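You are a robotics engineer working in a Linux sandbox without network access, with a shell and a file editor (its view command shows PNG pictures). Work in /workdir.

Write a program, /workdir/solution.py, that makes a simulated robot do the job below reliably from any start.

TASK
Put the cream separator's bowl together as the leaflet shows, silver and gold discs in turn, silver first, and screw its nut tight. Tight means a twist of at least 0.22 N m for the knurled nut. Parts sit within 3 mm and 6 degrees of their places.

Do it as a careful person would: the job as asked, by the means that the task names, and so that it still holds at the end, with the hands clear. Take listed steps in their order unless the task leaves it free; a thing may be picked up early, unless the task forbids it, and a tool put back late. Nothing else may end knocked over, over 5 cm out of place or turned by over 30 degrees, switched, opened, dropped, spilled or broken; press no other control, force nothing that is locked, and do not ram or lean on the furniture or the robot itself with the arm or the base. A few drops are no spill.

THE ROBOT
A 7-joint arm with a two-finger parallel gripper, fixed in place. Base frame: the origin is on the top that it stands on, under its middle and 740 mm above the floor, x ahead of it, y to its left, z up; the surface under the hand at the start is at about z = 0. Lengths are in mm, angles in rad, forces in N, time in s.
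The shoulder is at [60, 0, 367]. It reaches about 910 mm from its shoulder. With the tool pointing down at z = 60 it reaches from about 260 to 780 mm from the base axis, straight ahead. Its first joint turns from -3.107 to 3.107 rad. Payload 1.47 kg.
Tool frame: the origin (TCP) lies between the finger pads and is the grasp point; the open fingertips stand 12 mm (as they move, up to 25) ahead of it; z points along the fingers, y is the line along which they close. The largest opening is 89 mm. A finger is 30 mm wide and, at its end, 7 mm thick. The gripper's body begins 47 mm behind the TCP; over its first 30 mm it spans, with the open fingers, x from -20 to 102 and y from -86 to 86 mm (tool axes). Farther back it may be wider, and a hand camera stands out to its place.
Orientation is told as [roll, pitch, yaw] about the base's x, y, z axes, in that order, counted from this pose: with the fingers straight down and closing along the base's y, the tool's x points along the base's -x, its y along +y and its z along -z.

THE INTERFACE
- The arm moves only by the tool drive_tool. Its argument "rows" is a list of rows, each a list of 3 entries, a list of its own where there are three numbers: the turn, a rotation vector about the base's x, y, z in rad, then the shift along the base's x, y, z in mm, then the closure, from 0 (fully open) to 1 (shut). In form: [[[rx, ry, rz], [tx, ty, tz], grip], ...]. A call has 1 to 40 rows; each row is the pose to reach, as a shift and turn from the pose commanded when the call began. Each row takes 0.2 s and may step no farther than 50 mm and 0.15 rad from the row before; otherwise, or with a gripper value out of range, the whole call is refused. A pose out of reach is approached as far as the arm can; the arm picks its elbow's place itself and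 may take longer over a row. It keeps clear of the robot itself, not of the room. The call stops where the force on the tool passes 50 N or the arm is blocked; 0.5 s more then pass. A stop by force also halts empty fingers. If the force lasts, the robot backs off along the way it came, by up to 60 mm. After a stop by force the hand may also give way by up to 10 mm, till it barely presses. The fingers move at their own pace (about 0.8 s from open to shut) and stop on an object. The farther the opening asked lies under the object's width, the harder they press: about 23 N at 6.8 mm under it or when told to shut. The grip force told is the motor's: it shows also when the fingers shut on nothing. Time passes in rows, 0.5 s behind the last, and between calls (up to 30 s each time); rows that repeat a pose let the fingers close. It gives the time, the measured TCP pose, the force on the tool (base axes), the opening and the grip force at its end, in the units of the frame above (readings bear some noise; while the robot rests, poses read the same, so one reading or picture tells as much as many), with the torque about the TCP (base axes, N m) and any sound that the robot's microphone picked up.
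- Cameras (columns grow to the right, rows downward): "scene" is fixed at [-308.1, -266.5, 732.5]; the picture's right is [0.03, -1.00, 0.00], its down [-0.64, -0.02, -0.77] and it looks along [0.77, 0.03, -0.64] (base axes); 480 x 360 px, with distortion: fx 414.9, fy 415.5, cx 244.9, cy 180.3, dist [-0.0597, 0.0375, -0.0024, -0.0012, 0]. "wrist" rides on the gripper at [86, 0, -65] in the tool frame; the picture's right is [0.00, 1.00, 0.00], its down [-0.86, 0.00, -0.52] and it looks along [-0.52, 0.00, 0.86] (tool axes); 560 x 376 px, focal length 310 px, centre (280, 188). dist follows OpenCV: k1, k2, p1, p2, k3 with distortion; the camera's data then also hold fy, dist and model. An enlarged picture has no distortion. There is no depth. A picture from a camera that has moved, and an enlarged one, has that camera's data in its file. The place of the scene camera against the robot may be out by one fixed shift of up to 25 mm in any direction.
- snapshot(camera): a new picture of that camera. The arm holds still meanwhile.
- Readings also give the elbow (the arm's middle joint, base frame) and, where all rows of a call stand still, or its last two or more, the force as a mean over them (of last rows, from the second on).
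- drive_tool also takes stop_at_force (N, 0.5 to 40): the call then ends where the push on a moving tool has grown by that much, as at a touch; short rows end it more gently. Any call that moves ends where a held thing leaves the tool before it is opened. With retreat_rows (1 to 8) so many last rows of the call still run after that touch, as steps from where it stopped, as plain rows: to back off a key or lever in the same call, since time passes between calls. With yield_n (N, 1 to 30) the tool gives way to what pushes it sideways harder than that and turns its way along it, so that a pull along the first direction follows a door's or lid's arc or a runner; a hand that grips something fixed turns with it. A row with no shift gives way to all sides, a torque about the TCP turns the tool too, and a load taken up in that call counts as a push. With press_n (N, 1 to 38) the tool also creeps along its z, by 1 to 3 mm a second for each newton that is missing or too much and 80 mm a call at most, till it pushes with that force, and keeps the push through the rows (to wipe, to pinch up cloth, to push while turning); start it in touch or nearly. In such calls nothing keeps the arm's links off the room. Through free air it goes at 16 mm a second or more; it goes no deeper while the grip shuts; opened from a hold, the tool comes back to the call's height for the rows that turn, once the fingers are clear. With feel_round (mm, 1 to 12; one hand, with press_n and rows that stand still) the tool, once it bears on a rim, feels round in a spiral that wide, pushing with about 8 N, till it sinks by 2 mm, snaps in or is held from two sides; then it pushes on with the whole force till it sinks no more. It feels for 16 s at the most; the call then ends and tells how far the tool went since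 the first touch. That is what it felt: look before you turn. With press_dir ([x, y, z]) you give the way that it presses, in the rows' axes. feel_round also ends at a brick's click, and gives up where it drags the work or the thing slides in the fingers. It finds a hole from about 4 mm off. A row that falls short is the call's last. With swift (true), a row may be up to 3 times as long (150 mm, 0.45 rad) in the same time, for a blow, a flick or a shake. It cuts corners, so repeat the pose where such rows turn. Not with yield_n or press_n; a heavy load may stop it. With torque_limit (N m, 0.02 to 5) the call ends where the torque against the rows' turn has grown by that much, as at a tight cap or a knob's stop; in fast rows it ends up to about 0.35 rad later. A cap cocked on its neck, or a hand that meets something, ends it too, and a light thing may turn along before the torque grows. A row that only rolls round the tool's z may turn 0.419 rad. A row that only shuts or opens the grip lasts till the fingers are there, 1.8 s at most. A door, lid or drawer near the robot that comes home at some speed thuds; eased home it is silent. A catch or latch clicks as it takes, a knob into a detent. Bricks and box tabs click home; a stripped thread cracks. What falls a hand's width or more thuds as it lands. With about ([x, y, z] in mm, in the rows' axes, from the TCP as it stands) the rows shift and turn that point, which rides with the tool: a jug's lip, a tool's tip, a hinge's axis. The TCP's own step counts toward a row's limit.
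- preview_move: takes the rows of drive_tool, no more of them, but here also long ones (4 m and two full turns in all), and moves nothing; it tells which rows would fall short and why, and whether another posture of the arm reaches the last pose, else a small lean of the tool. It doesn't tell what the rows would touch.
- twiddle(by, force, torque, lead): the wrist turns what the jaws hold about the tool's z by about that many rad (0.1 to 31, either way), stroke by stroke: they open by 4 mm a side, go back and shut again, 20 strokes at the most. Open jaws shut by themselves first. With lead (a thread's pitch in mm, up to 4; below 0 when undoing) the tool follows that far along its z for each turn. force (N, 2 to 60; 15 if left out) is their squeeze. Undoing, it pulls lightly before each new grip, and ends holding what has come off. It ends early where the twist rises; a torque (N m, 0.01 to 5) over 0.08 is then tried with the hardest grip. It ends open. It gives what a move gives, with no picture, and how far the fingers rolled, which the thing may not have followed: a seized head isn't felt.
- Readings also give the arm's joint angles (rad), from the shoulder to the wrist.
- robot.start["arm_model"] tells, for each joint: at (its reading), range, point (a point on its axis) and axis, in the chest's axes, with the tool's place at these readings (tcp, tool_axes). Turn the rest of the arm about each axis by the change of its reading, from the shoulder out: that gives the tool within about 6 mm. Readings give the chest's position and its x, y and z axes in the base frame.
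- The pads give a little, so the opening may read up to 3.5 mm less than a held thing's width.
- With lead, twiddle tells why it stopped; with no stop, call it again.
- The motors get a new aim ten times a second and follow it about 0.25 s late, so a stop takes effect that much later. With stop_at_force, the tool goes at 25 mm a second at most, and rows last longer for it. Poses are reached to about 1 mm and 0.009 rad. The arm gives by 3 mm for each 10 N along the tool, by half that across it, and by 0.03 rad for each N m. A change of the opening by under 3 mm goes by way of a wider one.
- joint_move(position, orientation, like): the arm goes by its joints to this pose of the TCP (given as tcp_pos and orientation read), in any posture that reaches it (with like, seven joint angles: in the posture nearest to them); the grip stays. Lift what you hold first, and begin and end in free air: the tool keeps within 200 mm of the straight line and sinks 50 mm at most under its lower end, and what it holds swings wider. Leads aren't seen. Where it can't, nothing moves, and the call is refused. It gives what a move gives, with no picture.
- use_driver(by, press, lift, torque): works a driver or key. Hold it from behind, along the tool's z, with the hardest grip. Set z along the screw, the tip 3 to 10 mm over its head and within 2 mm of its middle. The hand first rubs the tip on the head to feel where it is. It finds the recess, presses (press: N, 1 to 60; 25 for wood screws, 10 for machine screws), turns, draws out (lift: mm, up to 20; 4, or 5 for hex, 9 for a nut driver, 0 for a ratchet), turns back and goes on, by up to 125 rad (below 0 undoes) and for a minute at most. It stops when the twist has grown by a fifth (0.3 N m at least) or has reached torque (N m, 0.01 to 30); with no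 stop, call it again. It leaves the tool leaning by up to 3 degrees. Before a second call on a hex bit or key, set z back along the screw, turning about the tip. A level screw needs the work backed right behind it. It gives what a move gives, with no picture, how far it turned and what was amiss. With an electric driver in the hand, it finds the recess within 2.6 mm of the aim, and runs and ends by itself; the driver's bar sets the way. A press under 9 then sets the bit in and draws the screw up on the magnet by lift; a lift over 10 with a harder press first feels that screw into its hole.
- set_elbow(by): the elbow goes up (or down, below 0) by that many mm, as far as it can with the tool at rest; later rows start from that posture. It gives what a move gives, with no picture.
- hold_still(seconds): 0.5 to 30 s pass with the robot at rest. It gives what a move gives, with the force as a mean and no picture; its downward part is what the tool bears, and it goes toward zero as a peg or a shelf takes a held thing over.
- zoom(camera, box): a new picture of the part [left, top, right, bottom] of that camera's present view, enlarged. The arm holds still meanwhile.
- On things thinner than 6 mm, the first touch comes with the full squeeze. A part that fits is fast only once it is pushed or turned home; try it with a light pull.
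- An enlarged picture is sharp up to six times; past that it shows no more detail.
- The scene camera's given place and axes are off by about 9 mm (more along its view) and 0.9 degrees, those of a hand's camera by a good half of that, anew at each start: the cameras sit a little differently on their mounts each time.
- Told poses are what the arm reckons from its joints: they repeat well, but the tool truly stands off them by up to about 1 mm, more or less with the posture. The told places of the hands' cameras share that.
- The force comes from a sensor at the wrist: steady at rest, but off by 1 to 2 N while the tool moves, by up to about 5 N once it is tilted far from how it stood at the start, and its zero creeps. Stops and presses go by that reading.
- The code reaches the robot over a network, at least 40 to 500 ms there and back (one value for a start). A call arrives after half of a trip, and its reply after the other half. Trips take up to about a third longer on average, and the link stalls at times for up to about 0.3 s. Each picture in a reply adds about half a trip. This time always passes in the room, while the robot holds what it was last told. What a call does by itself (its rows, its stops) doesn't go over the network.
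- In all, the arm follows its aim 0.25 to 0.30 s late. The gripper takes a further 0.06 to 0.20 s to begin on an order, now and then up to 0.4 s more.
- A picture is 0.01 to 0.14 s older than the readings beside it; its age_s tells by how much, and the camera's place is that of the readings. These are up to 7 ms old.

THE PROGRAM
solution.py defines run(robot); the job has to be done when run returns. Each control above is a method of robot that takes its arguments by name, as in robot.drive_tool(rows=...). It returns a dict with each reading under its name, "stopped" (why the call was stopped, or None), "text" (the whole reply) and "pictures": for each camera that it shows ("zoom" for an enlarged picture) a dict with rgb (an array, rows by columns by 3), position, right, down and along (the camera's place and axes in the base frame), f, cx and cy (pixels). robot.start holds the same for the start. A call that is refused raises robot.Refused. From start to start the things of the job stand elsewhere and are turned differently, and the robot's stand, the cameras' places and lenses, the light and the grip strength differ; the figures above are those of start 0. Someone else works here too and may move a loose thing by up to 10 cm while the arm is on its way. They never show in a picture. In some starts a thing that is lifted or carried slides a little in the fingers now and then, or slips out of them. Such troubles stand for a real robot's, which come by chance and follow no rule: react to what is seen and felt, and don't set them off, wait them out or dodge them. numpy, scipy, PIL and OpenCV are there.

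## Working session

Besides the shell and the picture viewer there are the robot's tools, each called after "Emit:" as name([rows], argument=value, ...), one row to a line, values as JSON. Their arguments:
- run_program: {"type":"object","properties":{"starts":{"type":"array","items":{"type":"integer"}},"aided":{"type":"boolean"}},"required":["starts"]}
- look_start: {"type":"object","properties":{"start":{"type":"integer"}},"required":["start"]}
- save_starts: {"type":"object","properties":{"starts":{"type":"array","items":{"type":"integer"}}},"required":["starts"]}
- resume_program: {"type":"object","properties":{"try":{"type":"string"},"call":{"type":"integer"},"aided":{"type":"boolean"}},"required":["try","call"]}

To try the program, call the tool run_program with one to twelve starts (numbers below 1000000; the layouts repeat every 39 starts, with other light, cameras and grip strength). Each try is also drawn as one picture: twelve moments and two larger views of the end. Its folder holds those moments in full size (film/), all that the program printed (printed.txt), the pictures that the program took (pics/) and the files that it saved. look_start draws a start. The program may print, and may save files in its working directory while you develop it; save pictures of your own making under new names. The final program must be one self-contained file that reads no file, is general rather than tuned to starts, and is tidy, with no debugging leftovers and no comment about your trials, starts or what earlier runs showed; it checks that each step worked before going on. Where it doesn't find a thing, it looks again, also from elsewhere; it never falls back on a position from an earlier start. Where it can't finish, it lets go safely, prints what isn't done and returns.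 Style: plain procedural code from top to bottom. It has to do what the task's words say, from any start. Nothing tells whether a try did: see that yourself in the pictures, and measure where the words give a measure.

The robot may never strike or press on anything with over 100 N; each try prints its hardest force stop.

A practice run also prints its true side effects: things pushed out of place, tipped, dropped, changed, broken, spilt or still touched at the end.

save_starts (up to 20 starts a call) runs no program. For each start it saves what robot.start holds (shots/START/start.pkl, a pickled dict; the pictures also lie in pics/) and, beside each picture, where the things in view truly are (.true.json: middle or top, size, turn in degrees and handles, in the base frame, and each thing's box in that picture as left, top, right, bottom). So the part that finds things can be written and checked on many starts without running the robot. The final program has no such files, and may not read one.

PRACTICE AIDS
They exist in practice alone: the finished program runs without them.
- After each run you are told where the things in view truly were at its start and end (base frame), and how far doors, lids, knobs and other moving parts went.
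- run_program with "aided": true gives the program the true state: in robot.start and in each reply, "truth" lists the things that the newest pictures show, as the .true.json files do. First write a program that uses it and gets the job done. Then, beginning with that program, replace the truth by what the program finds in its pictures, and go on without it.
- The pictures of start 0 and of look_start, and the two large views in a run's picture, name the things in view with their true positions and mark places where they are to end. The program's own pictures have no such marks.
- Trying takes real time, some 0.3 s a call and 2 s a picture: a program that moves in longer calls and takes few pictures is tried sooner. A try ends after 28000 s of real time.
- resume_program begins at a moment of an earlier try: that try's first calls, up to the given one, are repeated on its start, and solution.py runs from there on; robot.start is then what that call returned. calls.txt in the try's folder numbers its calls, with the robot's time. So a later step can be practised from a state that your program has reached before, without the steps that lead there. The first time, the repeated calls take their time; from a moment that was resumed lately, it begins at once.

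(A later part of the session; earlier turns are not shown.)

```bash
cd /workdir && cat src/40_find.py
```

```text
# ---------------------------------------------------------------- taking stock

def apart(one, other):
    return np.linalg.norm(one.foot[:2] - other.foot[:2])


def round_about(job, place, skip=None):
    """The known parts near a place."""
    return [part for part in job.parts + job.bowl if part is not skip and np.linalg.norm(part.foot[:2] - place[:2]) < 150]


def forget(job, part):
    job.parts = [other for other in job.parts if other is not part]


def is_missing(job, kind):
    return sum(part.kind == kind for part in job.parts + job.bowl) < ASSEMBLY.count(kind)


def overlaps(part, others):
    return any(apart(part, other) < radius_of(part.kind) + radius_of(other.kind) - 6 for other in others)


def sightings_in(view):
    """Every part that the picture seems to show, each with the pixel of its middle."""
    found = [part for kind in SHAPES for part in detect(view, kind, least=0.5)]
    for part in found:
        part.view, part.level = view, np.mean(SHAPES[part.kind].edges, axis=0)[1]
        part.pixel = project(view, part.foot + part.level * UP)
    return found


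def grouped(sightings, within):
    """The sightings that different pictures agree on, the best confirmed group first."""
    groups = []
    for part in sorted(sightings, key=lambda part: -part.score):
        part.foot = ground_point(part.view, part.pixel, SHAPES[part.kind].rests + part.level) - part.level * UP
        same = [group for group in groups if group[0].kind == part.kind and apart(group[0], part) < within]
        if not same:
            groups.append([part])
        elif all(other.view is not part.view for other in same[0]):
            same[0].append(part)
    groups = [group for group in groups if len(group) > 1]
    return sorted(groups, key=lambda group: -sum(part.score ** 2 for part in group))


def stock_of(groups):
    """The groups that can be real: no more of a kind than there are, and no two in one place."""
    kept = []
    for group in groups:
        part = group[0]
        wanted = sum(other[0].kind == part.kind for other in kept) < (["base"] + ASSEMBLY).count(part.kind)
        if wanted and not overlaps(part, [other[0] for other in kept]):
            kept.append(group)
    return kept


def finger_marks(eye, views):
    """Points on the open fingers' inner edges, the pixels at which these edges show, and their normals.

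    The fingers are dark in every picture, while what lies behind them changes.
    """
    brightest, marks = cv2.GaussianBlur(np.max([view.rgb.mean(-1) for view in views], axis=0), (0, 0), 1), []
    for side, ends in product((1, -1), PAD_EDGES):
        points, inward = np.linspace(*ends, 8) * [1, side, 1], np.array([-side, 0])
        pixels = project(eye, points)
        normal = unit(pixels[-1] - pixels[0])[::-1] * [1, -1]
        lines = pixels[:, None] + np.outer(np.arange(-20, 20.1, 0.25), inward)
        rises = sample(brightest, lines + inward) - sample(brightest, lines - inward)
        marks += [(point, line[rise.argmax()], normal * (rise.max() > 8)) for point, line, rise in zip(points, lines, rises)]
    return [np.array(column) for column in zip(*marks)]


def calibrate(job, views, groups, finger_weight):
    """Find the errors of the camera's mount and of the joints, from parts seen in several pictures and the fingers."""
    def misses(errors):
        job.mount, job.joint_errors = errors[:6], errors[6:]
        remount(job.eye, job.mount)
        for view in views:
            remount(view, job.mount, *arm_error(job, view.reading))
        places = [np.array([ground_point(part.view, part.pixel, SHAPES[part.kind].rests + part.level)
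                            for part in group]) for group in groups]
        return np.r_[np.ravel([miss for place in places for miss in place - place.mean(0)]),
                     finger_weight * ((project(job.eye, points) - pixels) * normals).sum(1), errors / ERROR_SPREAD]

    points, pixels, normals = finger_marks(job.eye, views)
    misses(least_squares(misses, np.r_[job.mount, job.joint_errors], x_scale=ERROR_SPREAD, loss="soft_l1",
                         f_scale=0.6, ftol=1e-4).x)
    for view in views:
        mask_robot(job, view)


def board_in_scene(job):
    """Roughly where the blue drying board lies, from the fixed camera."""
    view = make_view(job.robot.start["pictures"]["scene"])
    tint = chroma(cv2.GaussianBlur(view.rgb, (0, 0), 1)) - bench_tint(view)
    blue = ((tint[..., 1] - tint[..., 0] > 0.5) & (tint[..., 0] < -0.12)).astype(np.uint8)
    count, _, sizes, middles = cv2.connectedComponentsWithStats(blue)
    return ground_point(view, middles[1 + sizes[1:, 4].argmax()], 10)[:2] if count > 1 else tcp_of(job)[:2]


def mark_area(job, places):
    """Note the area that is known to be free of walls: these places and the robot's own."""
    job.places += [place[:2] for place in places]
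    job.area = ConvexHull([SHOULDER + [0, 20], SHOULDER - [0, 20]] + job.places).equations


def survey(job):
    """Look over the bench from above till the base and every part have shown in two pictures."""
    board = board_in_scene(job)
    mark_area(job, [board, tcp_of(job)])
    middle = SHOULDER + 480 * unit(board - SHOULDER)
    stations = [(middle, 520, 1.4), (middle, 520, -1.4), (board, 480, None), (tcp_of(job), 520, None)]
    views, sightings, base, stock = [], [], None, []
    while stations and (len(views) < 4 or len(stock) < 1 + len(ASSEMBLY)):
        views.append(look_down(job, *stations.pop(0)))
        job.tint = views[0].tint
        sightings += sightings_in(views[-1])
        stock = stock_of(grouped(sightings, 28))
        if len(views) > 2 and stock:
            for within, finger_weight in ((28, 0), (10, 1), (10, 1)):
                calibrate(job, views, stock_of(grouped(sightings, within)), finger_weight)
            stock = stock_of(grouped(sightings, 5))
        bases = [group[0] for group in stock if group[0].kind == "base"]
        if bases and base is None:
            base = bases[0].foot[:2]
            board = np.mean([board] + [part.foot[:2] for part in sightings if part.kind == "gold disc"], axis=0)
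            mark_area(job, [base])
            around = [base + 170 * circle(1, 0, 5, heading_of(base))[k, :2] for k in (0, 2, 3, 1, 4)]
            stations = ([(base, 320, 0.0), (base, 520, None), (board, 480, None)]
                        + [(place, 480, None) for place in around] + [(board, 520, 0.0)])
    found = [Record(kind=group[0].kind, foot=np.median([part.foot for part in group], axis=0), axis=UP)
             for group in stock]
    job.bowl = [part for part in found if part.kind == "base"]
    job.parts = [part for part in found if part.kind != "base"]
    mark_area(job, [part.foot for part in found])
    if not job.bowl:
        raise Trouble("the bowl's base was not found")
    job.perches = [part.foot.copy() for part in found if SHAPES[part.kind].rests > 0]
    mark_fixtures(job, views)
    mark_leaflet(job, views)
    views += [look_down(job, part.foot, 520) for part in found if part.kind == "ring"]
    mark_leaflet(job, views)
    mark_bare_bench(job, views)


def wood_yaw(view, middle, points):
    """The yaw at which these points round a middle lie best on wood, and how well they do."""
    yaws = np.radians(np.arange(0, 180, 2))
    redness = np.clip(chroma(cv2.GaussianBlur(view.rgb, (0, 0), 1))[..., 0] - view.tint[0], 0, 0.2) * view.clear
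    placings = middle + points @ turn(np.outer(yaws, UP)).transpose(0, 2, 1)
    scores = sample(redness.astype(np.float32), project(view, placings)).mean(1)
    return yaws[scores.argmax()], scores.max()


def mark_fixtures(job, views):
    """Note the base's block, the drying board and its pegs as obstacles."""
    base = job.bowl[0].foot
    view = min(views, key=lambda view: np.linalg.norm(view.position - base))
    yaw, _ = wood_yaw(view, base, np.vstack([circle(r, 25, 4, np.pi / 4 + k) for r in (54, 59) for k in (-0.1, 0, 0.1)]))
    job.fixtures.append([*base[:2], 51, 51, yaw, 0, 25])
    job.pegs = [part.foot[:2].copy() for part in job.parts if part.kind in PLAIN_DISCS]
    job.fixtures += [[*peg, 0, 0, 0, 12, 44] for peg in job.pegs]
    if len(job.pegs) > 2:
        middle, axes = np.mean(job.pegs, axis=0), np.linalg.eigh(np.cov(np.transpose(job.pegs)))[1]
        halves = np.abs((job.pegs - middle) @ axes).max(0) + 33
        job.fixtures.append([*middle, *halves, np.arctan2(axes[1, 0], axes[0, 0]), 0, 9])


def mark_rest(job, view, ring):
    """Note the wooden rails that the ring lies on as obstacles."""
    along = np.arange(-44, 45, 4.0)
    bars = np.array([(x, y, 0) for x in along for y in (-23, 23)] + [(0, 1.1 * y, 0) for y in along])
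    yaw, score = wood_yaw(view, ring.foot, bars[np.abs(np.linalg.norm(bars, axis=1) - 36) > 6])
    if score > 0.06:
        across = 23 * np.array([-np.sin(yaw), np.cos(yaw)])
        job.rest = [[*(ring.foot[:2] + side * across), *halves, yaw, 0, 12]
                    for side, halves in ((-1, (45, 4)), (1, (45, 4)), (0, (5, 50)))]


def unexplained(job, view, colour, height):
    """The cells of the bench, taken at this height, where a picture has this colour and no known thing."""
    blocks = [surface_of(part) for part in job.parts + job.bowl if colour == SHAPES[part.kind].colour]
    if colour == "grey":
        blocks += [np.r_[peg, 0] + np.vstack([circle(13, z, 12) for z in (8, 44)]) for peg in job.pegs]
        blocks += [surface_of(job.bowl[0])]
    known = cv2.dilate(covered(view, blocks + view.in_the_way).astype(np.uint8), np.ones((5, 5))) > 0
    lit = view.rgb.max(-1) > (0.2 if colour == "blue" else 0.42) * np.percentile(view.rgb[..., 0], 80)
    new = coloured(view, colour) & lit & ~known
    return sample(new.astype(np.float32), project(view, GROUND + height * UP)) > 0.5


def mark_leaflet(job, views):
    """Map the distance to the leaflet, a wide pale patch that is rich in contrast, and to all that lies behind it."""
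    paper, edges = np.zeros(GROUND.shape[:2], np.uint8), []
    cells = [(part.foot[:2] - WORKSPACE[0]) / CELL for part in job.parts + job.bowl]
    for view in views:
        grey = cv2.morphologyEx(unexplained(job, view, "grey", 0).astype(np.uint8), cv2.MORPH_OPEN, np.ones((2, 2)))
        brightness = sample(view.soft, project(view, GROUND))[..., 2]
        for patch in cv2.findContours(grey, cv2.RETR_EXTERNAL, cv2.CHAIN_APPROX_NONE)[0]:
            if cv2.contourArea(patch) * CELL ** 2 < 5000:
                continue
            contrast = np.ptp(np.percentile(brightness[cv2.fillPoly(np.zeros_like(paper), [patch], 1) > 0], [8, 92]))
            shade = cv2.convexHull(np.vstack([patch, patch + (200 * unit(patch - cells[-1])).astype(patch.dtype)]))
            edge = front_edge(job, WORKSPACE[0] + CELL * patch[:, 0])
            holds_part = any(cv2.pointPolygonTest(shade, cell.tolist(), False) > 0 for cell in cells)
            if contrast > 0.45 and edge.room > 10 and not holds_part:
                cv2.fillConvexPoly(paper, shade, 1)
                edges.append(edge)
    outside, inside = (cv2.distanceTransform(mask, cv2.DIST_L2, 5) for mask in (1 - paper, paper))
    job.leaflet = CELL * np.minimum(outside - inside, 400)
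    job.walls = [max(edges, key=lambda edge: edge.length).wall] if edges else []


def front_edge(job, rim):
    """The straight edge of a patch that faces the parts: its length, the wall behind it, and the room before that."""
    toward = rim.mean(0) - np.mean(job.places, axis=0)
    yaws = np.arctan2(toward[1], toward[0]) + np.radians(np.arange(-70, 70))
    normals = np.c_[np.cos(yaws), np.sin(yaws)]
    fronts = np.percentile(rim @ normals.T, 5, axis=0)
    lengths = (np.abs(rim @ normals.T - fronts) < 4).sum(0)
    best = lengths.argmax()
    wall = [*(fronts[best] + WALL_GAP + 500) * normals[best], 500, 2000, yaws[best], 0, 2000]
    before = np.array([SHOULDER] + [part.foot[:2] for part in job.parts + job.bowl])
    return Record(length=lengths[best], wall=wall, room=beside(before, np.array([wall])).min())


def mark_bare_bench(job, views):
    """Add the widest bare stretches of bench, near the parts and far from the wall, to the known area."""
    seen = bare = 0
    for view in views:
        pixels = project(view, GROUND)
        shown = sample(view.clear, pixels) > 0.99
        tint = sample(chroma(cv2.GaussianBlur(view.rgb, (0, 0), 2)), pixels) - view.tint
        seen, bare = seen + shown, bare + shown * (np.abs(tint).max(-1) < 0.075)
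    bare = cv2.medianBlur(((bare > 0.7 * seen) & (job.leaflet > 0)).astype(np.uint8), 7)
    room = CELL * cv2.distanceTransform(bare, cv2.DIST_L2, 5)
    if job.walls:
        room[beside(GROUND, np.array(job.walls))[..., 0] < 350] = 0
    worth = (np.minimum(room, 140) - np.abs(np.linalg.norm(GROUND[..., :2] - SHOULDER, axis=-1) - 480) / 5
             - np.maximum(beyond_area(job, GROUND), 0) / 5)
    for _ in range(2):
        cell = np.unravel_index(np.argmax(worth * (room > 90)), worth.shape)
        if room[cell] > 90:
            mark_area(job, [GROUND[cell]])
        room[np.linalg.norm(GROUND - GROUND[cell], axis=-1) < 150] = 0


def update_parts(job, view):
    """Bring the list of loose parts up to date with a picture, since someone may have moved one."""
    doubtful = []
    for part in job.parts:
        others = round_about(job, part.foot, part)
        in_plain_view = unit(view.position - part.foot)[2] > 0.65 and outline(view, part, others)[3] > 0.55
        if in_plain_view and not getattr(part, "tumbled", False):
            again = fit_part([view], part, (20, 20, 0.01, 1e-4), (3, 1.5, 0.8), others)
            if again.support > (0.5 if shows_colour([view], again, others) else 0.7):
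                part.foot = again.foot
            else:
                doubtful.append(part)
                print("   doubtful", part.kind, part.foot.round(), round(again.support, 2))  # DEBUG
    for part in doubtful:
        forget(job, part)
    seen = [part for kind in GRASPS if is_missing(job, kind) for part in detect(view, kind)]
    for part in sorted(seen, key=lambda part: -part.score):
        if (is_missing(job, part.kind) and not overlaps(part, job.parts + job.bowl)
                and before_leaflet(job, part.foot[None])[0] > 0):
            print("   found", part.kind, part.foot.round(), round(part.score, 2))  # DEBUG
            part.foot[2] = SHAPES[part.kind].rests
            job.parts.append(part)
            mark_area(job, [part.foot])


def examine(job, kind, place):
    """Look at a place from three sides. Returns the part of this kind that lies there, in any pose, or None."""
    for _ in range(2):
        views = [look_aslant(job, place, side, 2 * reach_of(kind) + 95) for side in (2.0, 0.0, -2.0)]
        views = [view for view in views if view is not None]
        part = tumbled_in(job, views, kind, place) if views else None
        print("   examine", kind, place.round(), part and (middle_of(part).round(1), part.axis.round(2), round(part.support, 2)))  # DEBUG
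        if part is None or part.support < 0.4:
            return None
        if np.linalg.norm(middle_of(part) - place) < 32:
            break
        place = np.r_[middle_of(part)[:2], max(middle_of(part)[2], 20)]
    return part if part.support > SURE_FIT[kind] else None


def stray_spots(job, view, kind, near):
    """Places where a picture shows something new of this part's colour, the likeliest first."""
    colour, height = SHAPES[kind].colour, max(reach_of(kind) - 8, 20)
    cells = unexplained(job, view, colour, height) & (job.leaflet > height)
    cells = cv2.morphologyEx(cells.astype(np.uint8), cv2.MORPH_OPEN, np.ones((1, 1) if colour == "red" else (3, 3)))
    cells = cv2.morphologyEx(cells, cv2.MORPH_CLOSE, np.ones((5, 5)))
    _, _, sizes, middles = cv2.connectedComponentsWithStats(cells)
    spots, areas = np.c_[WORKSPACE[0] + CELL * middles, np.full(len(middles), height)], sizes[:, 4] * CELL ** 2
    worth = np.sqrt(np.minimum(areas, 1500)) - np.linalg.norm(spots[:, :2] - near[:2], axis=1) / 15
    likely = (areas > 120) & (areas < 15000) & (beyond_area(job, spots) < 280)
    return [spots[k] for k in np.argsort(-worth) if likely[k]]


def search(job, kind, near):
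    """Look for a part that is not where it was: round a place first, then all over the bench. Returns it or None."""
    base, tried = job.bowl[0].foot, []
    for number, station in enumerate([near, near, base, *job.pegs[:1], *(base + circle(280, 0, 5, heading_of(base)))]):
        view = look_down(job, station, 500, 1.4 * (-1) ** number)
        for spot in stray_spots(job, view, kind, near)[:3]:
            if all(np.linalg.norm(spot - other) > 25 for other in tried) and np.linalg.norm(spot[:2] - SHOULDER) < 860:
                tried.append(spot)
                part = examine(job, kind, spot)
                if part is not None:
                    return part
    return None
```

```bash
cd /workdir && cat src/50_job.py
```

```text
# ---------------------------------------------------------------- picking up

def held_point(grasp, y):
    return np.array([grasp.x, y, finger_tip(grasp.width) - grasp.depth])


def rescue_grasps(kind):
    """Every way to pinch a part, with a cost for a shallow bite and for a lean that the hand could not undo."""
    radii, heights = np.array(SHAPES[kind].body).T
    grasps = []
    for (level, width, floor), tilt in product(PINCHES[kind], np.arange(-31, 32) / 10):
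        lean = abs(tilt - np.clip(tilt, *HAND_TILTS))
        toward_palm = (radii * abs(np.sin(tilt)) + (heights - level) * np.cos(tilt)).max()
        for x, depth in ((0, 9), (-7, 6), (7, 6), (0, 4), (-10, 3), (10, 3), (0, 1.2)):
            pad = [level + (side - x) * np.sin(tilt) - (depth - back) * np.cos(tilt) for side in (-15, 15) for back in (0, 35)]
            if min(pad) > floor and toward_palm + depth < finger_tip(width) + 43:
                cost = 30 / (1 + min(depth, 15 - abs(x))) + 12 * lean + 30 * (lean > RIGHTS_ITSELF[kind])
                grasps.append(Record(level=level, x=x, ys=GRASPS[kind].ys, depth=depth, width=width,
                                     opening=width + (8 if depth < 2 and kind != "ring" else 16), tilt=tilt, cost=cost))
    return grasps


def failed_before(job, tools):
    """A cost for each of these tool axes that is like one with which this step has failed."""
    return sum(20 * ((tools * failed).sum((1, 2)) > 2.75) for failed in job.failed)


def grasp_options(job, part, grasp, y, boxes):
    """The hand's poses for this grasp round the part's axis, rated by the room that the hand has."""
    spot, point = part.foot + grasp.level * part.axis, held_point(grasp, y)
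    tools = frame_of(part.axis) @ hand_axes(heading_of(spot) + AZIMUTHS, grasp.tilt)
    tools = tools[(tools[:, 2, 2] < -0.3) & (np.abs(tools[:, 2, 1]) < 0.55)]
    if not len(tools):
        return []
    tcps = spot - tools @ point
    costs, depths = hand_crowding(job, tcps, tools, grasp.opening, boxes)
    tips = tcps[:, 2] + tools[:, 2, 2] * finger_tip(grasp.width) - np.abs(tools[:, 2, :2]) @ [15, grasp.width / 2 + 5]
    shut_depths = np.maximum(hand_crowding(job, tcps, tools, grasp.width, boxes)[1], -tips)
    costs += 10 * shut_depths + getattr(grasp, "cost", 0) + failed_before(job, tools)
    return [Record(grasp=grasp, point=point, tcp=tcp, tool=tool, cost=cost, depth=depth)
            for tcp, tool, cost, depth in zip(tcps, tools, costs, np.maximum(depths, shut_depths))]


def best_grasp(job, part, grasps):
    """The best of these grasps: the hand's pose at the part, and its pose and posture high above it."""
    boxes = obstacles(job, [part])
    options = [option for grasp in grasps for y in grasp.ys for option in grasp_options(job, part, grasp, y, boxes)]
    options.sort(key=lambda option: option.cost)
    options = options[:150] + options[150:1500:9]
    if not options:
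        return Record(cost=np.inf, depth=np.inf)
    tcps, tools = (np.array([getattr(option, name) for option in options]) for name in ("tcp", "tool"))
    angles, high_cost = rate_poses(job, overhead(tcps, tools), tools, WIDEST)
    costs = [option.cost for option in options] + rate_arm(job, tcps, tools, boxes)[1] + high_cost
    best = np.argmin(costs + effort(job, angles))
    return Record(**{**vars(options[best]), "cost": costs[best], "angles": angles[best]})


def is_sound(plan):
    return plan.depth <= 1 and plan.cost <= UNREACHABLE


def plan_grasp(job, part):
    """The grasp for the way onto the spindle if there is room and reach for it, else one to move the part with."""
    plan = best_grasp(job, part, [GRASPS[part.kind]])
    if not is_sound(plan):
        plan = min(plan, best_grasp(job, part, rescue_grasps(part.kind)), key=lambda plan: plan.cost)
    return plan


def holding(job, grasp):
    return grasp.width - 4.5 < job.reading["grip_width"] < grasp.width + 4


def take_hold(job, part):
    """One try at gripping a part where it lies. Returns how it lies in the hand, or None."""
    plan, tumbled = plan_grasp(job, part), getattr(part, "tumbled", False)
    if not travel(job, overhead(plan.tcp, plan.tool), plan.tool, plan.angles):
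        job.failed.append(plan.tool)
        return None
    set_fingers(job, WIDEST if part.kind == "ring" else plan.grasp.opening)
    view = look(job)
    update_parts(job, view)
    if not any(part is other for other in job.parts):
        return None
    if part.kind == "ring" and not tumbled:
        mark_rest(job, view, part)
    plan = plan_grasp(job, part)
    grasp, tool = plan.grasp, plan.tool
    job.failed.append(tool)
    print(f"pick {part.kind} at {part.foot.round(1)} cost {plan.cost:.1f} depth {plan.depth:.1f} grasp {grasp.level, grasp.x, grasp.depth, float(grasp.tilt)} z {tool[2].round(2)}")  # DEBUG
    back = unit(UP - tool[2, 1] * tool[:, 1])
    before = plan.tcp + 42 * back
    if (np.linalg.norm(swing_between(pose_of(job)[1], tool)) > 0.3
            and not travel(job, overhead(before, tool), tool, plan.angles)):
        return None
    job.opening = grasp.opening
    if not (drive(job, [(overhead(before, tool), tool), (before + 80 * tumbled * UP, tool)])
            and (not tumbled or drive(job, [(before, tool)], step=5, stop_at_force=6))):
        return None

    freedom = (20, 20, 0.01, 1e-4) if not tumbled else (2.5, 2.5, 0.01, 1e-4) if abs(part.axis[2]) == 1 else (2, 2, 2, 0.03)
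    close = fit_part([look(job)], part, freedom, (4, 2, 1, 0.8), round_about(job, part.foot, part))
    tcp = close.foot + grasp.level * close.axis - tool @ plan.point
    print(f"   close {(tcp - plan.tcp).round(1)} {close.support:.2f} shown {close.shown:.2f}")  # DEBUG
    if close.support < (0.3 if tumbled else 0.4):
        return None
    to_the_bench = 4 * (grasp.depth < 2)
    drive(job, [(tcp + 36 * back, tool), (tcp - to_the_bench * back, tool)], step=5, stop_at_force=4)
    short = (tcp_of(job) - tcp) @ back
    if short < grasp.depth + 3:
        set_fingers(job, 0)
    print(f"   short {short:.1f} width {job.reading['grip_width']} F {job.reading['ft_force']}")  # DEBUG
    if not holding(job, grasp):
        return None
    forget(job, part)
    job.failed.pop()
    if not tumbled and part.foot[2] > 0:
        job.perches.append(close.foot)
    tcp, tool = pose_of(job)
    axis = close.axis @ tool
    foot = (close.foot + grasp.level * close.axis - tcp) @ tool * [1, 0, 1] + [0, plan.point[1], 0] - grasp.level * axis
    return Record(kind=part.kind, grasp=grasp, foot=foot, axis=axis)


def in_room(job, held):
    """Where the held part is now."""
    tcp, tool = pose_of(job)
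    return Record(kind=held.kind, foot=tcp + tool @ held.foot, axis=tool @ held.axis,
                  tumbled=held.grasp is not GRASPS[held.kind] or held.axis[2] > 0)


def lift(job, held):
    """Lift the held part above everything, clear of the robot's plate. Tells whether it came along."""
    part = in_room(job, held)
    tcp, tool = pose_of(job)
    away = part.foot[:2] - np.clip(part.foot[:2], *PLATE)
    away = np.r_[unit(away) * max(radius_of(held.kind) + 18 - np.linalg.norm(away), 0), 0]
    height = max(CARRY_HEIGHT - surface_of(part)[:, 2].min(), 30)
    free = drive(job, [(tcp + (height if on_spindle(job, part) else 25) * UP, tool)], step=5, stop_at_force=12)
    if free and not on_spindle(job, part):
        free = drive(job, [(tcp + 28 * UP + away, tool), (tcp + height * UP + away, tool)], step=25)
    return free and holding(job, held.grasp)


def measure_held(job, held):
    """Correct how the part lies in the hand, since it may have slid. Returns it, or None if it isn't made out."""
    view, guess = look(job), in_room(job, held)
    tcp, tool = pose_of(job)
    circles = None if guess.tumbled else SHAPES[held.kind].edges + [(36, 43)] * (held.kind == "hood")
    part = fit_part([view], guess, (5, 5, 2, 0.1), (5, 2.5, 1.2, 0.7), circles=circles)
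    if part.support < 0.55:
        pinch = guess.foot + held.grasp.level * guess.axis
        for angle, x, z in product((-0.4, -0.2, 0, 0.2, 0.4), (-6, 0, 6), (-4, 0, 4, 8)):
            axis = turn(angle * tool[:, 1]) @ guess.axis
            slid = Record(**{**vars(guess), "foot": pinch + tool @ [x, 0, z] - held.grasp.level * axis, "axis": axis})
            slid = fit_part([view], slid, (5, 5, 3, 0.15), (5, 2.5, 1.2, 0.7), circles=circles)
            part = slid if slid.support > max(part.support, 0.55) and slid.shown > 0.3 else part
    print(f"   held moved {((part.foot - tcp) @ tool - held.foot).round(1)} tilt {(part.axis @ tool - held.axis).round(3)} {part.support:.2f}")  # DEBUG
    if part.support < 0.4:
        return None
    held.foot, held.axis = (part.foot - tcp) @ tool, part.axis @ tool
    return part


def let_go(job, opening):
    set_fingers(job, opening)
    rise(job)


# ---------------------------------------------------------------- setting down for a better grip

def free_spots(job):
    """Places on the bench with the most room round them."""
    spots = GROUND[::12, ::12].reshape(-1, 3).astype(float)
    room = np.min([beside(spots, obstacles(job)).min(1), before_leaflet(job, spots), 110 - beyond_area(job, spots)], axis=0)
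    worth = (np.minimum(room, 130) - np.abs(np.linalg.norm(spots[:, :2] - SHOULDER, axis=1) - 480) / 6
             - 200 * (beyond_area(job, spots) > 20))
    best = []
    for spot in spots[np.argsort(-worth)[:60]]:
        if all(np.linalg.norm(spot - other) > 50 for other in best):
            best.append(spot)
    return best[:6]


def free_perches(job, kind):
    """The few pegs or rests, last seen first, that are free for a part of this kind and let it be gripped well."""
    free = []
    for foot in job.perches[::-1]:
        part = Record(kind=kind, foot=foot, axis=UP)
        if len(free) < 3 and abs(foot[2] - SHAPES[kind].rests) < 1 and not overlaps(part, job.parts + free):
            if is_sound(best_grasp(job, part, [GRASPS[kind]])):
                free.append(part)
    return [part.foot for part in free]


def resting_tcp(held, tool, spot):
    """Where the TCP is when the held part, with the hand turned so, rests on this spot."""
    part = Record(kind=held.kind, foot=tool @ held.foot, axis=tool @ held.axis)
    return spot - np.r_[middle_of(part)[:2], surface_of(part)[:, 2].min()]


def plan_setting_down(job, held):
    """Where and how to set the held part down as upright as can be: on its peg or rest, else on the bench."""
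    upright, rests = np.arctan2(held.axis[0], -held.axis[2]), SHAPES[held.kind].rests
    perches, spots, options = free_perches(job, held.kind), free_spots(job), []
    for tilt in {float(np.clip(upright, *share * HAND_TILTS)) for share in (1, 0.92, 0.75)}:
        lean = abs(tilt - upright)
        for spot, azimuth in product(spots if lean else perches + spots, AZIMUTHS[::2]):
            tool = upright_tool(held, azimuth, tilt) if lean == 0 else hand_axes(azimuth, tilt)
            cost = 12 * lean + 30 * (lean > RIGHTS_ITSELF[held.kind]) + 30 * (spot[2] < rests)
            options.append(Record(spot=spot, tool=tool, tcp=resting_tcp(held, tool, spot), cost=cost))
    tcps, tools = (np.array([getattr(option, name) for option in options]) for name in ("tcp", "tool"))
    angles, high_cost = rate_poses(job, overhead(tcps, tools) + 40 * UP, tools, held.grasp.width)
    costs = [option.cost for option in options] + rate_poses(job, tcps, tools, held.grasp.opening)[1] + high_cost
    best = np.argmin(costs + effort(job, angles) + failed_before(job, tools))
    return Record(**{**vars(options[best]), "cost": costs[best], "angles": angles[best]})


def roll_toward_upright(job, held):
    """Roll a held part that leans on the bench over its lowest edge, so that it falls on its foot when let go."""
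    part = in_room(job, held)
    if part.axis[2] < 0.9 and holding(job, held.grasp):
        edge = min(surface_of(part), key=lambda point: point[2])
        lever = part.foot + held.grasp.level * part.axis - edge
        shift(job, turn(0.3 * unit(np.cross(part.axis, UP))) @ lever - lever - 1.5 * UP, step=3, stop_at_force=12)
        print(f"   rolled {job.reading['tcp_pos']} w {job.reading['grip_width']} F {job.reading['ft_force']} {job.reading['stopped']}"[:120])  # DEBUG


def set_down(job, held):
    """Set the held part down by feel; where the hand is held up on the way, go at it in another pose."""
    for _ in range(3):
        plan = plan_setting_down(job, held)
        shift(job, np.maximum(overhead(*pose_of(job)) + 40 * UP - tcp_of(job), 0))
        arrived = travel(job, overhead(plan.tcp, plan.tool) + 40 * UP, plan.tool, plan.angles)
        if not holding(job, held.grasp):
            return
        measure_held(job, held)
        tcp = resting_tcp(held, plan.tool, plan.spot)
        print(f"set down at {plan.spot.round(1)} cost {plan.cost:.1f} z {plan.tool[2].round(2)} axis {(plan.tool @ held.axis).round(2)}")  # DEBUG
        if arrived and drive(job, [(overhead(tcp, plan.tool), plan.tool), (tcp + 45 * UP, plan.tool)], step=30):
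            drive(job, [(tcp - 3 * UP, plan.tool)], step=4, stop_at_force=4)
        print(f"   lowest {surface_of(in_room(job, held))[:, 2].min():.1f} w {job.reading['grip_width']} {job.reading['stopped']}"[:70])  # DEBUG
        if tcp_of(job)[2] < tcp[2] + 20 or not holding(job, held.grasp):
            roll_toward_upright(job, held)
            return
        job.failed.append(plan.tool)


# ---------------------------------------------------------------- putting on the spindle

def on_spindle(job, part):
    return apart(part, job.bowl[0]) < (20 if part.kind == "ring" else 12)


def upright_tool(held, azimuth, tilt):
    """Tool axes, at about this azimuth and tilt, with which the held part stands upright."""
    tool = hand_axes(azimuth, tilt)
    return frame_of(tool @ held.axis).T @ tool


def plan_placing(job, held, level):
    """The hand's pose and posture beside the spindle, from where the camera sees both it and the held part."""
    base = job.bowl[0].foot
    azimuths = heading_of(base) + AZIMUTHS
    tools = np.array([upright_tool(held, azimuth, held.grasp.tilt) for azimuth in azimuths])
    stand_off = (radius_of(held.kind) + 28) * np.c_[np.cos(azimuths), np.sin(azimuths), 0 * azimuths]
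    waiting = base + CARRY_HEIGHT * UP - stand_off - tools @ held.foot
    _, low_cost = rate_poses(job, base + level * UP - tools @ held.foot, tools, held.grasp.release, job.bowl)
    angles, high_cost = rate_poses(job, waiting, tools, held.grasp.width, job.bowl)
    best = np.argmin(low_cost + high_cost + 2 * effort(job, angles))
    return Record(tcp=waiting[best], tool=tools[best], angles=angles[best])


def find_spindle(job, view, others=()):
    """The spindle's foot as this picture has it."""
    circles = [(18.3, 117.5), (5.6, SPINDLE_TOP)] if job.bowl[-1].kind == "hood" else None
    hiding = [part for part in job.bowl[1:] if part.kind != "hood"]
    return fit_part([view], job.bowl[0], (10, 10, 0.01, 1e-4), (3, 1.5, 0.8), [*others, *hiding], circles)


def lower(job, held, level):
    """Lower the held part by feel till its foot is at this level or it goes no farther. Tells the level reached."""
    reached = in_room(job, held).foot[2]
    for force in (5, 7, 9, 11, 11):
        give = 0.2 * np.array(job.reading["ft_force"]) * [1, 1, 0] * (force > 5)
        tcp, tool = pose_of(job)
        drive(job, [(tcp + give, tool), (tcp + give + (level - reached) * UP, tool)], step=3.5, stop_at_force=force)
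        before, reached = reached, in_room(job, held).foot[2]
        print(f"   reached {reached:.1f} of {level} F {job.reading['ft_force']} w {job.reading['grip_width']} {(job.reading['stopped'] or '')[:30]}")  # DEBUG
        if reached < level + 3.5 or not holding(job, held.grasp) or (force > 7 and before - reached < 1.5):
            break
    return reached


def resists_pull(job, held, pull):
    """Whether the held nut stays on the spindle under a light pull of this length."""
    height = tcp_of(job)[2]
    shift(job, pull * UP, step=1, stop_at_force=5)
    print("   pull", job.reading["tcp_pos"], job.reading["ft_force"], (job.reading["stopped"] or "")[:60])  # DEBUG
    return bool(job.reading["stopped"]) and tcp_of(job)[2] < height + 3.5 and holding(job, held.grasp)


def start_nut(job, held):
    """Press the held nut on the thread and turn it a little, feeling round if need be. Tells whether it has caught.

    Its faces look alike, but face down it slides over the thread; it is then noted as being so.
    """
    for feel in (False, True):
        shift(job, -14 * UP, step=1, stop_at_force=5)
        if feel:
            order(job, "drive_tool", rows=[[[0, 0, 0], [0, 0, 0], 1]] * 10, press_n=10, feel_round=5)
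        order(job, "drive_tool", rows=[[[0, 0, -0.1 * k], [0, 0, 0], 1] for k in range(1, 9)], press_n=6, torque_limit=0.2)
        print("   nut on", job.reading["tcp_pos"], in_room(job, held).foot.round(1), job.reading["ft_force"], job.reading["grip_width"], (job.reading["stopped"] or "")[:150])  # DEBUG
        if not holding(job, held.grasp):
            return False
        if in_room(job, held).foot[2] < SPINDLE_TOP - 4.5:
            turn_over(held)
            return False
        if resists_pull(job, held, 10 if feel else 5):
            return True
    return False


def screw_down(job):
    """Screw the nut on till it is tight. Tells whether it also made all the turns down to its seat."""
    rolled = 0.0
    for _ in range(5):
        reply = order(job, "twiddle", by=12, lead=1.5, torque=0.35, force=15)
        rolled += reply["fingers rolled"]
        print("   twiddle", round(rolled, 1), reply["tcp_pos"], reply["stopped"])  # DEBUG
        if reply["stopped"]:
            break
    job.tight = "torque" in (reply["stopped"] or "")
    return job.tight and rolled > NUT_TURNS


def unscrew(job):
    """Undo a nut that has bound above its seat."""
    order(job, "twiddle", by=-30, lead=-1.5, force=40)
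    print("   undo", job.reading["fingers rolled"], job.reading["tcp_pos"], job.reading["stopped"], job.reading["grip_width"])  # DEBUG
    job.tight = False


def put_on(job, held, seat):
    """Bring the held part over the spindle and down to its seat. Tells whether it was left there."""
    grasp = held.grasp
    level = seat + (grasp.falls or -1.5)
    for slack in (5, 8, 14):
        plan = plan_placing(job, held, level)
        arrived = arc_to(job, plan.tcp, plan.tool) or (holding(job, grasp) and travel(job, plan.tcp, plan.tool, plan.angles))
        part = measure_held(job, held) if arrived and holding(job, grasp) else None
        if part is None or abs(np.arctan2(held.axis[0], -held.axis[2]) - grasp.tilt) > (0.2 if grasp.tilt else 0.08):
            return False
        spindle = find_spindle(job, look(job, job.bowl[0].foot + 90 * UP, 80), [part])
        print(f"   spindle {(spindle.foot - job.bowl[0].foot).round(1)} {spindle.support:.2f}")  # DEBUG
        tcp, tool = pose_of(job)
        righting = frame_of(part.axis).T if grasp.tilt else np.eye(3)
        over, tool = spindle.foot - righting @ (part.foot - tcp), righting @ tool
        if not (drive(job, [(over + CARRY_HEIGHT * UP, tool), (over + (SPINDLE_TOP + 9) * UP, tool)])
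                and drive(job, [(over + (SPINDLE_TOP + 6) * UP, tool)])):
            return False
        home = start_nut(job, held) if held.kind == "nut" else lower(job, held, level) < level + slack
        if home and holding(job, grasp):
            home = held.kind != "nut" or screw_down(job)
            if home:
                set_fingers(job, grasp.release)
                tcp, tool = pose_of(job)
                drive(job, [(np.r_[tcp[:2], plan.tcp[2]], tool), (plan.tcp, plan.tool)])
            return home
        if not (holding(job, grasp) and lift(job, held)) or in_room(job, held).axis[2] < 0:
            return False
    return False


def seated(job, part, seat, above):
    return apart(part, job.bowl[0]) < 4 and -4.5 < part.foot[2] - seat < above and part.axis[2] > 0.995


def on_seat(base, kind, seat):
    return Record(kind=kind, foot=base.foot + seat * UP, axis=UP)


def looks_seated(job, kind, seat):
    """Whether a picture from beside the spindle shows the part on its seat."""
    view = look(job, job.bowl[0].foot + 80 * UP, 95)
    guess = on_seat(find_spindle(job, view), kind, seat)
    part = fit_part([view], guess, (1.5, 1.5, 4, 0.1), (3, 1.5, 0.8), job.bowl[:2])
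    print(f"   seat {(part.foot - guess.foot).round(1)} tilt {part.axis[:2].round(3)} {part.support:.2f}")  # DEBUG
    return part.support > 0.45 and seated(job, part, seat, 6.5) and shows_colour([view], part, job.bowl[:2])


# ---------------------------------------------------------------- the job

def find_again(job, last, seat):
    """Find a part that has left the hand or has been touched, starting where it was last, and list it."""
    rise(job)
    set_fingers(job, WIDEST)
    kind, base, place = last.kind, job.bowl[0].foot, middle_of(last)
    if np.linalg.norm(place[:2] - base[:2]) < 30:
        place = base + (seat + height_of(kind) / 2 + 15) * UP
    else:
        place = np.r_[place[:2], max(reach_of(kind) - 8, 24)]
    part = examine(job, kind, place) or search(job, kind, place)
    if part is not None:
        part.stray = True
        job.parts.append(settled(part, last.axis if kind == "nut" else UP))
        mark_area(job, [part.foot])


def next_part(job, kind):
    """The part of this kind to take next: a stray one, else the nearest to the bowl."""
    return min([part for part in job.parts if part.kind == kind], default=None,
               key=lambda part: apart(part, job.bowl[0]) - 1000 * getattr(part, "stray", False))


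def fit_on(job, kind, seat):
    """Put a part of this kind on the bowl, and go on till it is seen to sit there."""
    job.failed = []
    for _ in range(16):
        if next_part(job, kind) is None:
            find_again(job, Record(kind=kind, foot=tcp_of(job), axis=UP), seat)
        part = next_part(job, kind)
        if part is None:
            raise Trouble(f"the {kind} was not found")
        if (job.tight and seated(job, part, seat, 2.5)) if kind == "nut" else seated(job, part, seat, 5):
            forget(job, part)
            return
        held = take_hold(job, part)
        if held is None:
            let_go(job, max(job.opening, GRASPS[kind].opening))
            if any(part is other for other in job.parts):
                forget(job, part)
                find_again(job, part, seat)
            continue
        left_on_seat = False
        if kind == "nut" and on_spindle(job, part) and resists_pull(job, held, 5):
            (unscrew if job.tight else screw_down)(job)
        elif lift(job, held):
            left_on_seat = held.grasp is GRASPS[kind] and put_on(job, held, seat)
            if left_on_seat and looks_seated(job, kind, seat):
                return
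            if not left_on_seat and holding(job, held.grasp):
                if in_room(job, held).foot[2] > SPINDLE_TOP + 12 or lift(job, held):
                    set_down(job, held)
        last = on_seat(job.bowl[0], kind, seat) if left_on_seat else in_room(job, held)
        print("LEFT", kind, last.foot.round(), job.reading["grip_width"], job.reading["stopped"])  # DEBUG
        set_fingers(job, held.grasp.opening)
        find_again(job, last, seat)
    raise Trouble(f"the {kind} could not be put on")


def new_job(robot):
    """All that the program knows of the robot and the bench."""
    return Record(robot=robot, reading=robot.start, opening=WIDEST, arm=arm_model(robot.start), eye=eye_of(robot.start),
                  mount=np.zeros(6), joint_errors=np.zeros(7), tint=None, parts=[], bowl=[], perches=[], failed=[],
                  places=[], pegs=[], fixtures=list(ROBOT_BOXES), walls=[], rest=[],
                  leaflet=np.full(GROUND.shape[:2], 400, np.float32), tight=False)


def run(robot):
    job = new_job(robot)
    try:
        survey(job)
        print("mount", (job.mount * [1, 1, 1, 1e3, 1e3, 1e3]).round(1), "base", job.bowl[0].foot.round(1), len(job.parts), (job.joint_errors * 1e3).round(1))  # DEBUG
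        for kind, seat in zip(ASSEMBLY, SEATS):
            fit_on(job, kind, seat)
            job.bowl.append(on_seat(job.bowl[0], kind, seat))
        print("The bowl is together and its nut is tight.")
    except (Trouble, robot.Refused) as trouble:
        print(f"Stopped: {trouble}. Not put on: {', '.join(ASSEMBLY[len(job.bowl[1:]):])}.")
    let_go(job, WIDEST)
```

```bash
cd /workdir && cat runs/023_start128/printed.txt | cut -c1-190 | head -230
```

```text
[669] Stopped: the silver disc was not found. Not put on: silver disc, gold disc, silver disc, gold disc, silver disc, gold disc, silver disc, gold disc, silver disc, gold disc, necked disc,
```

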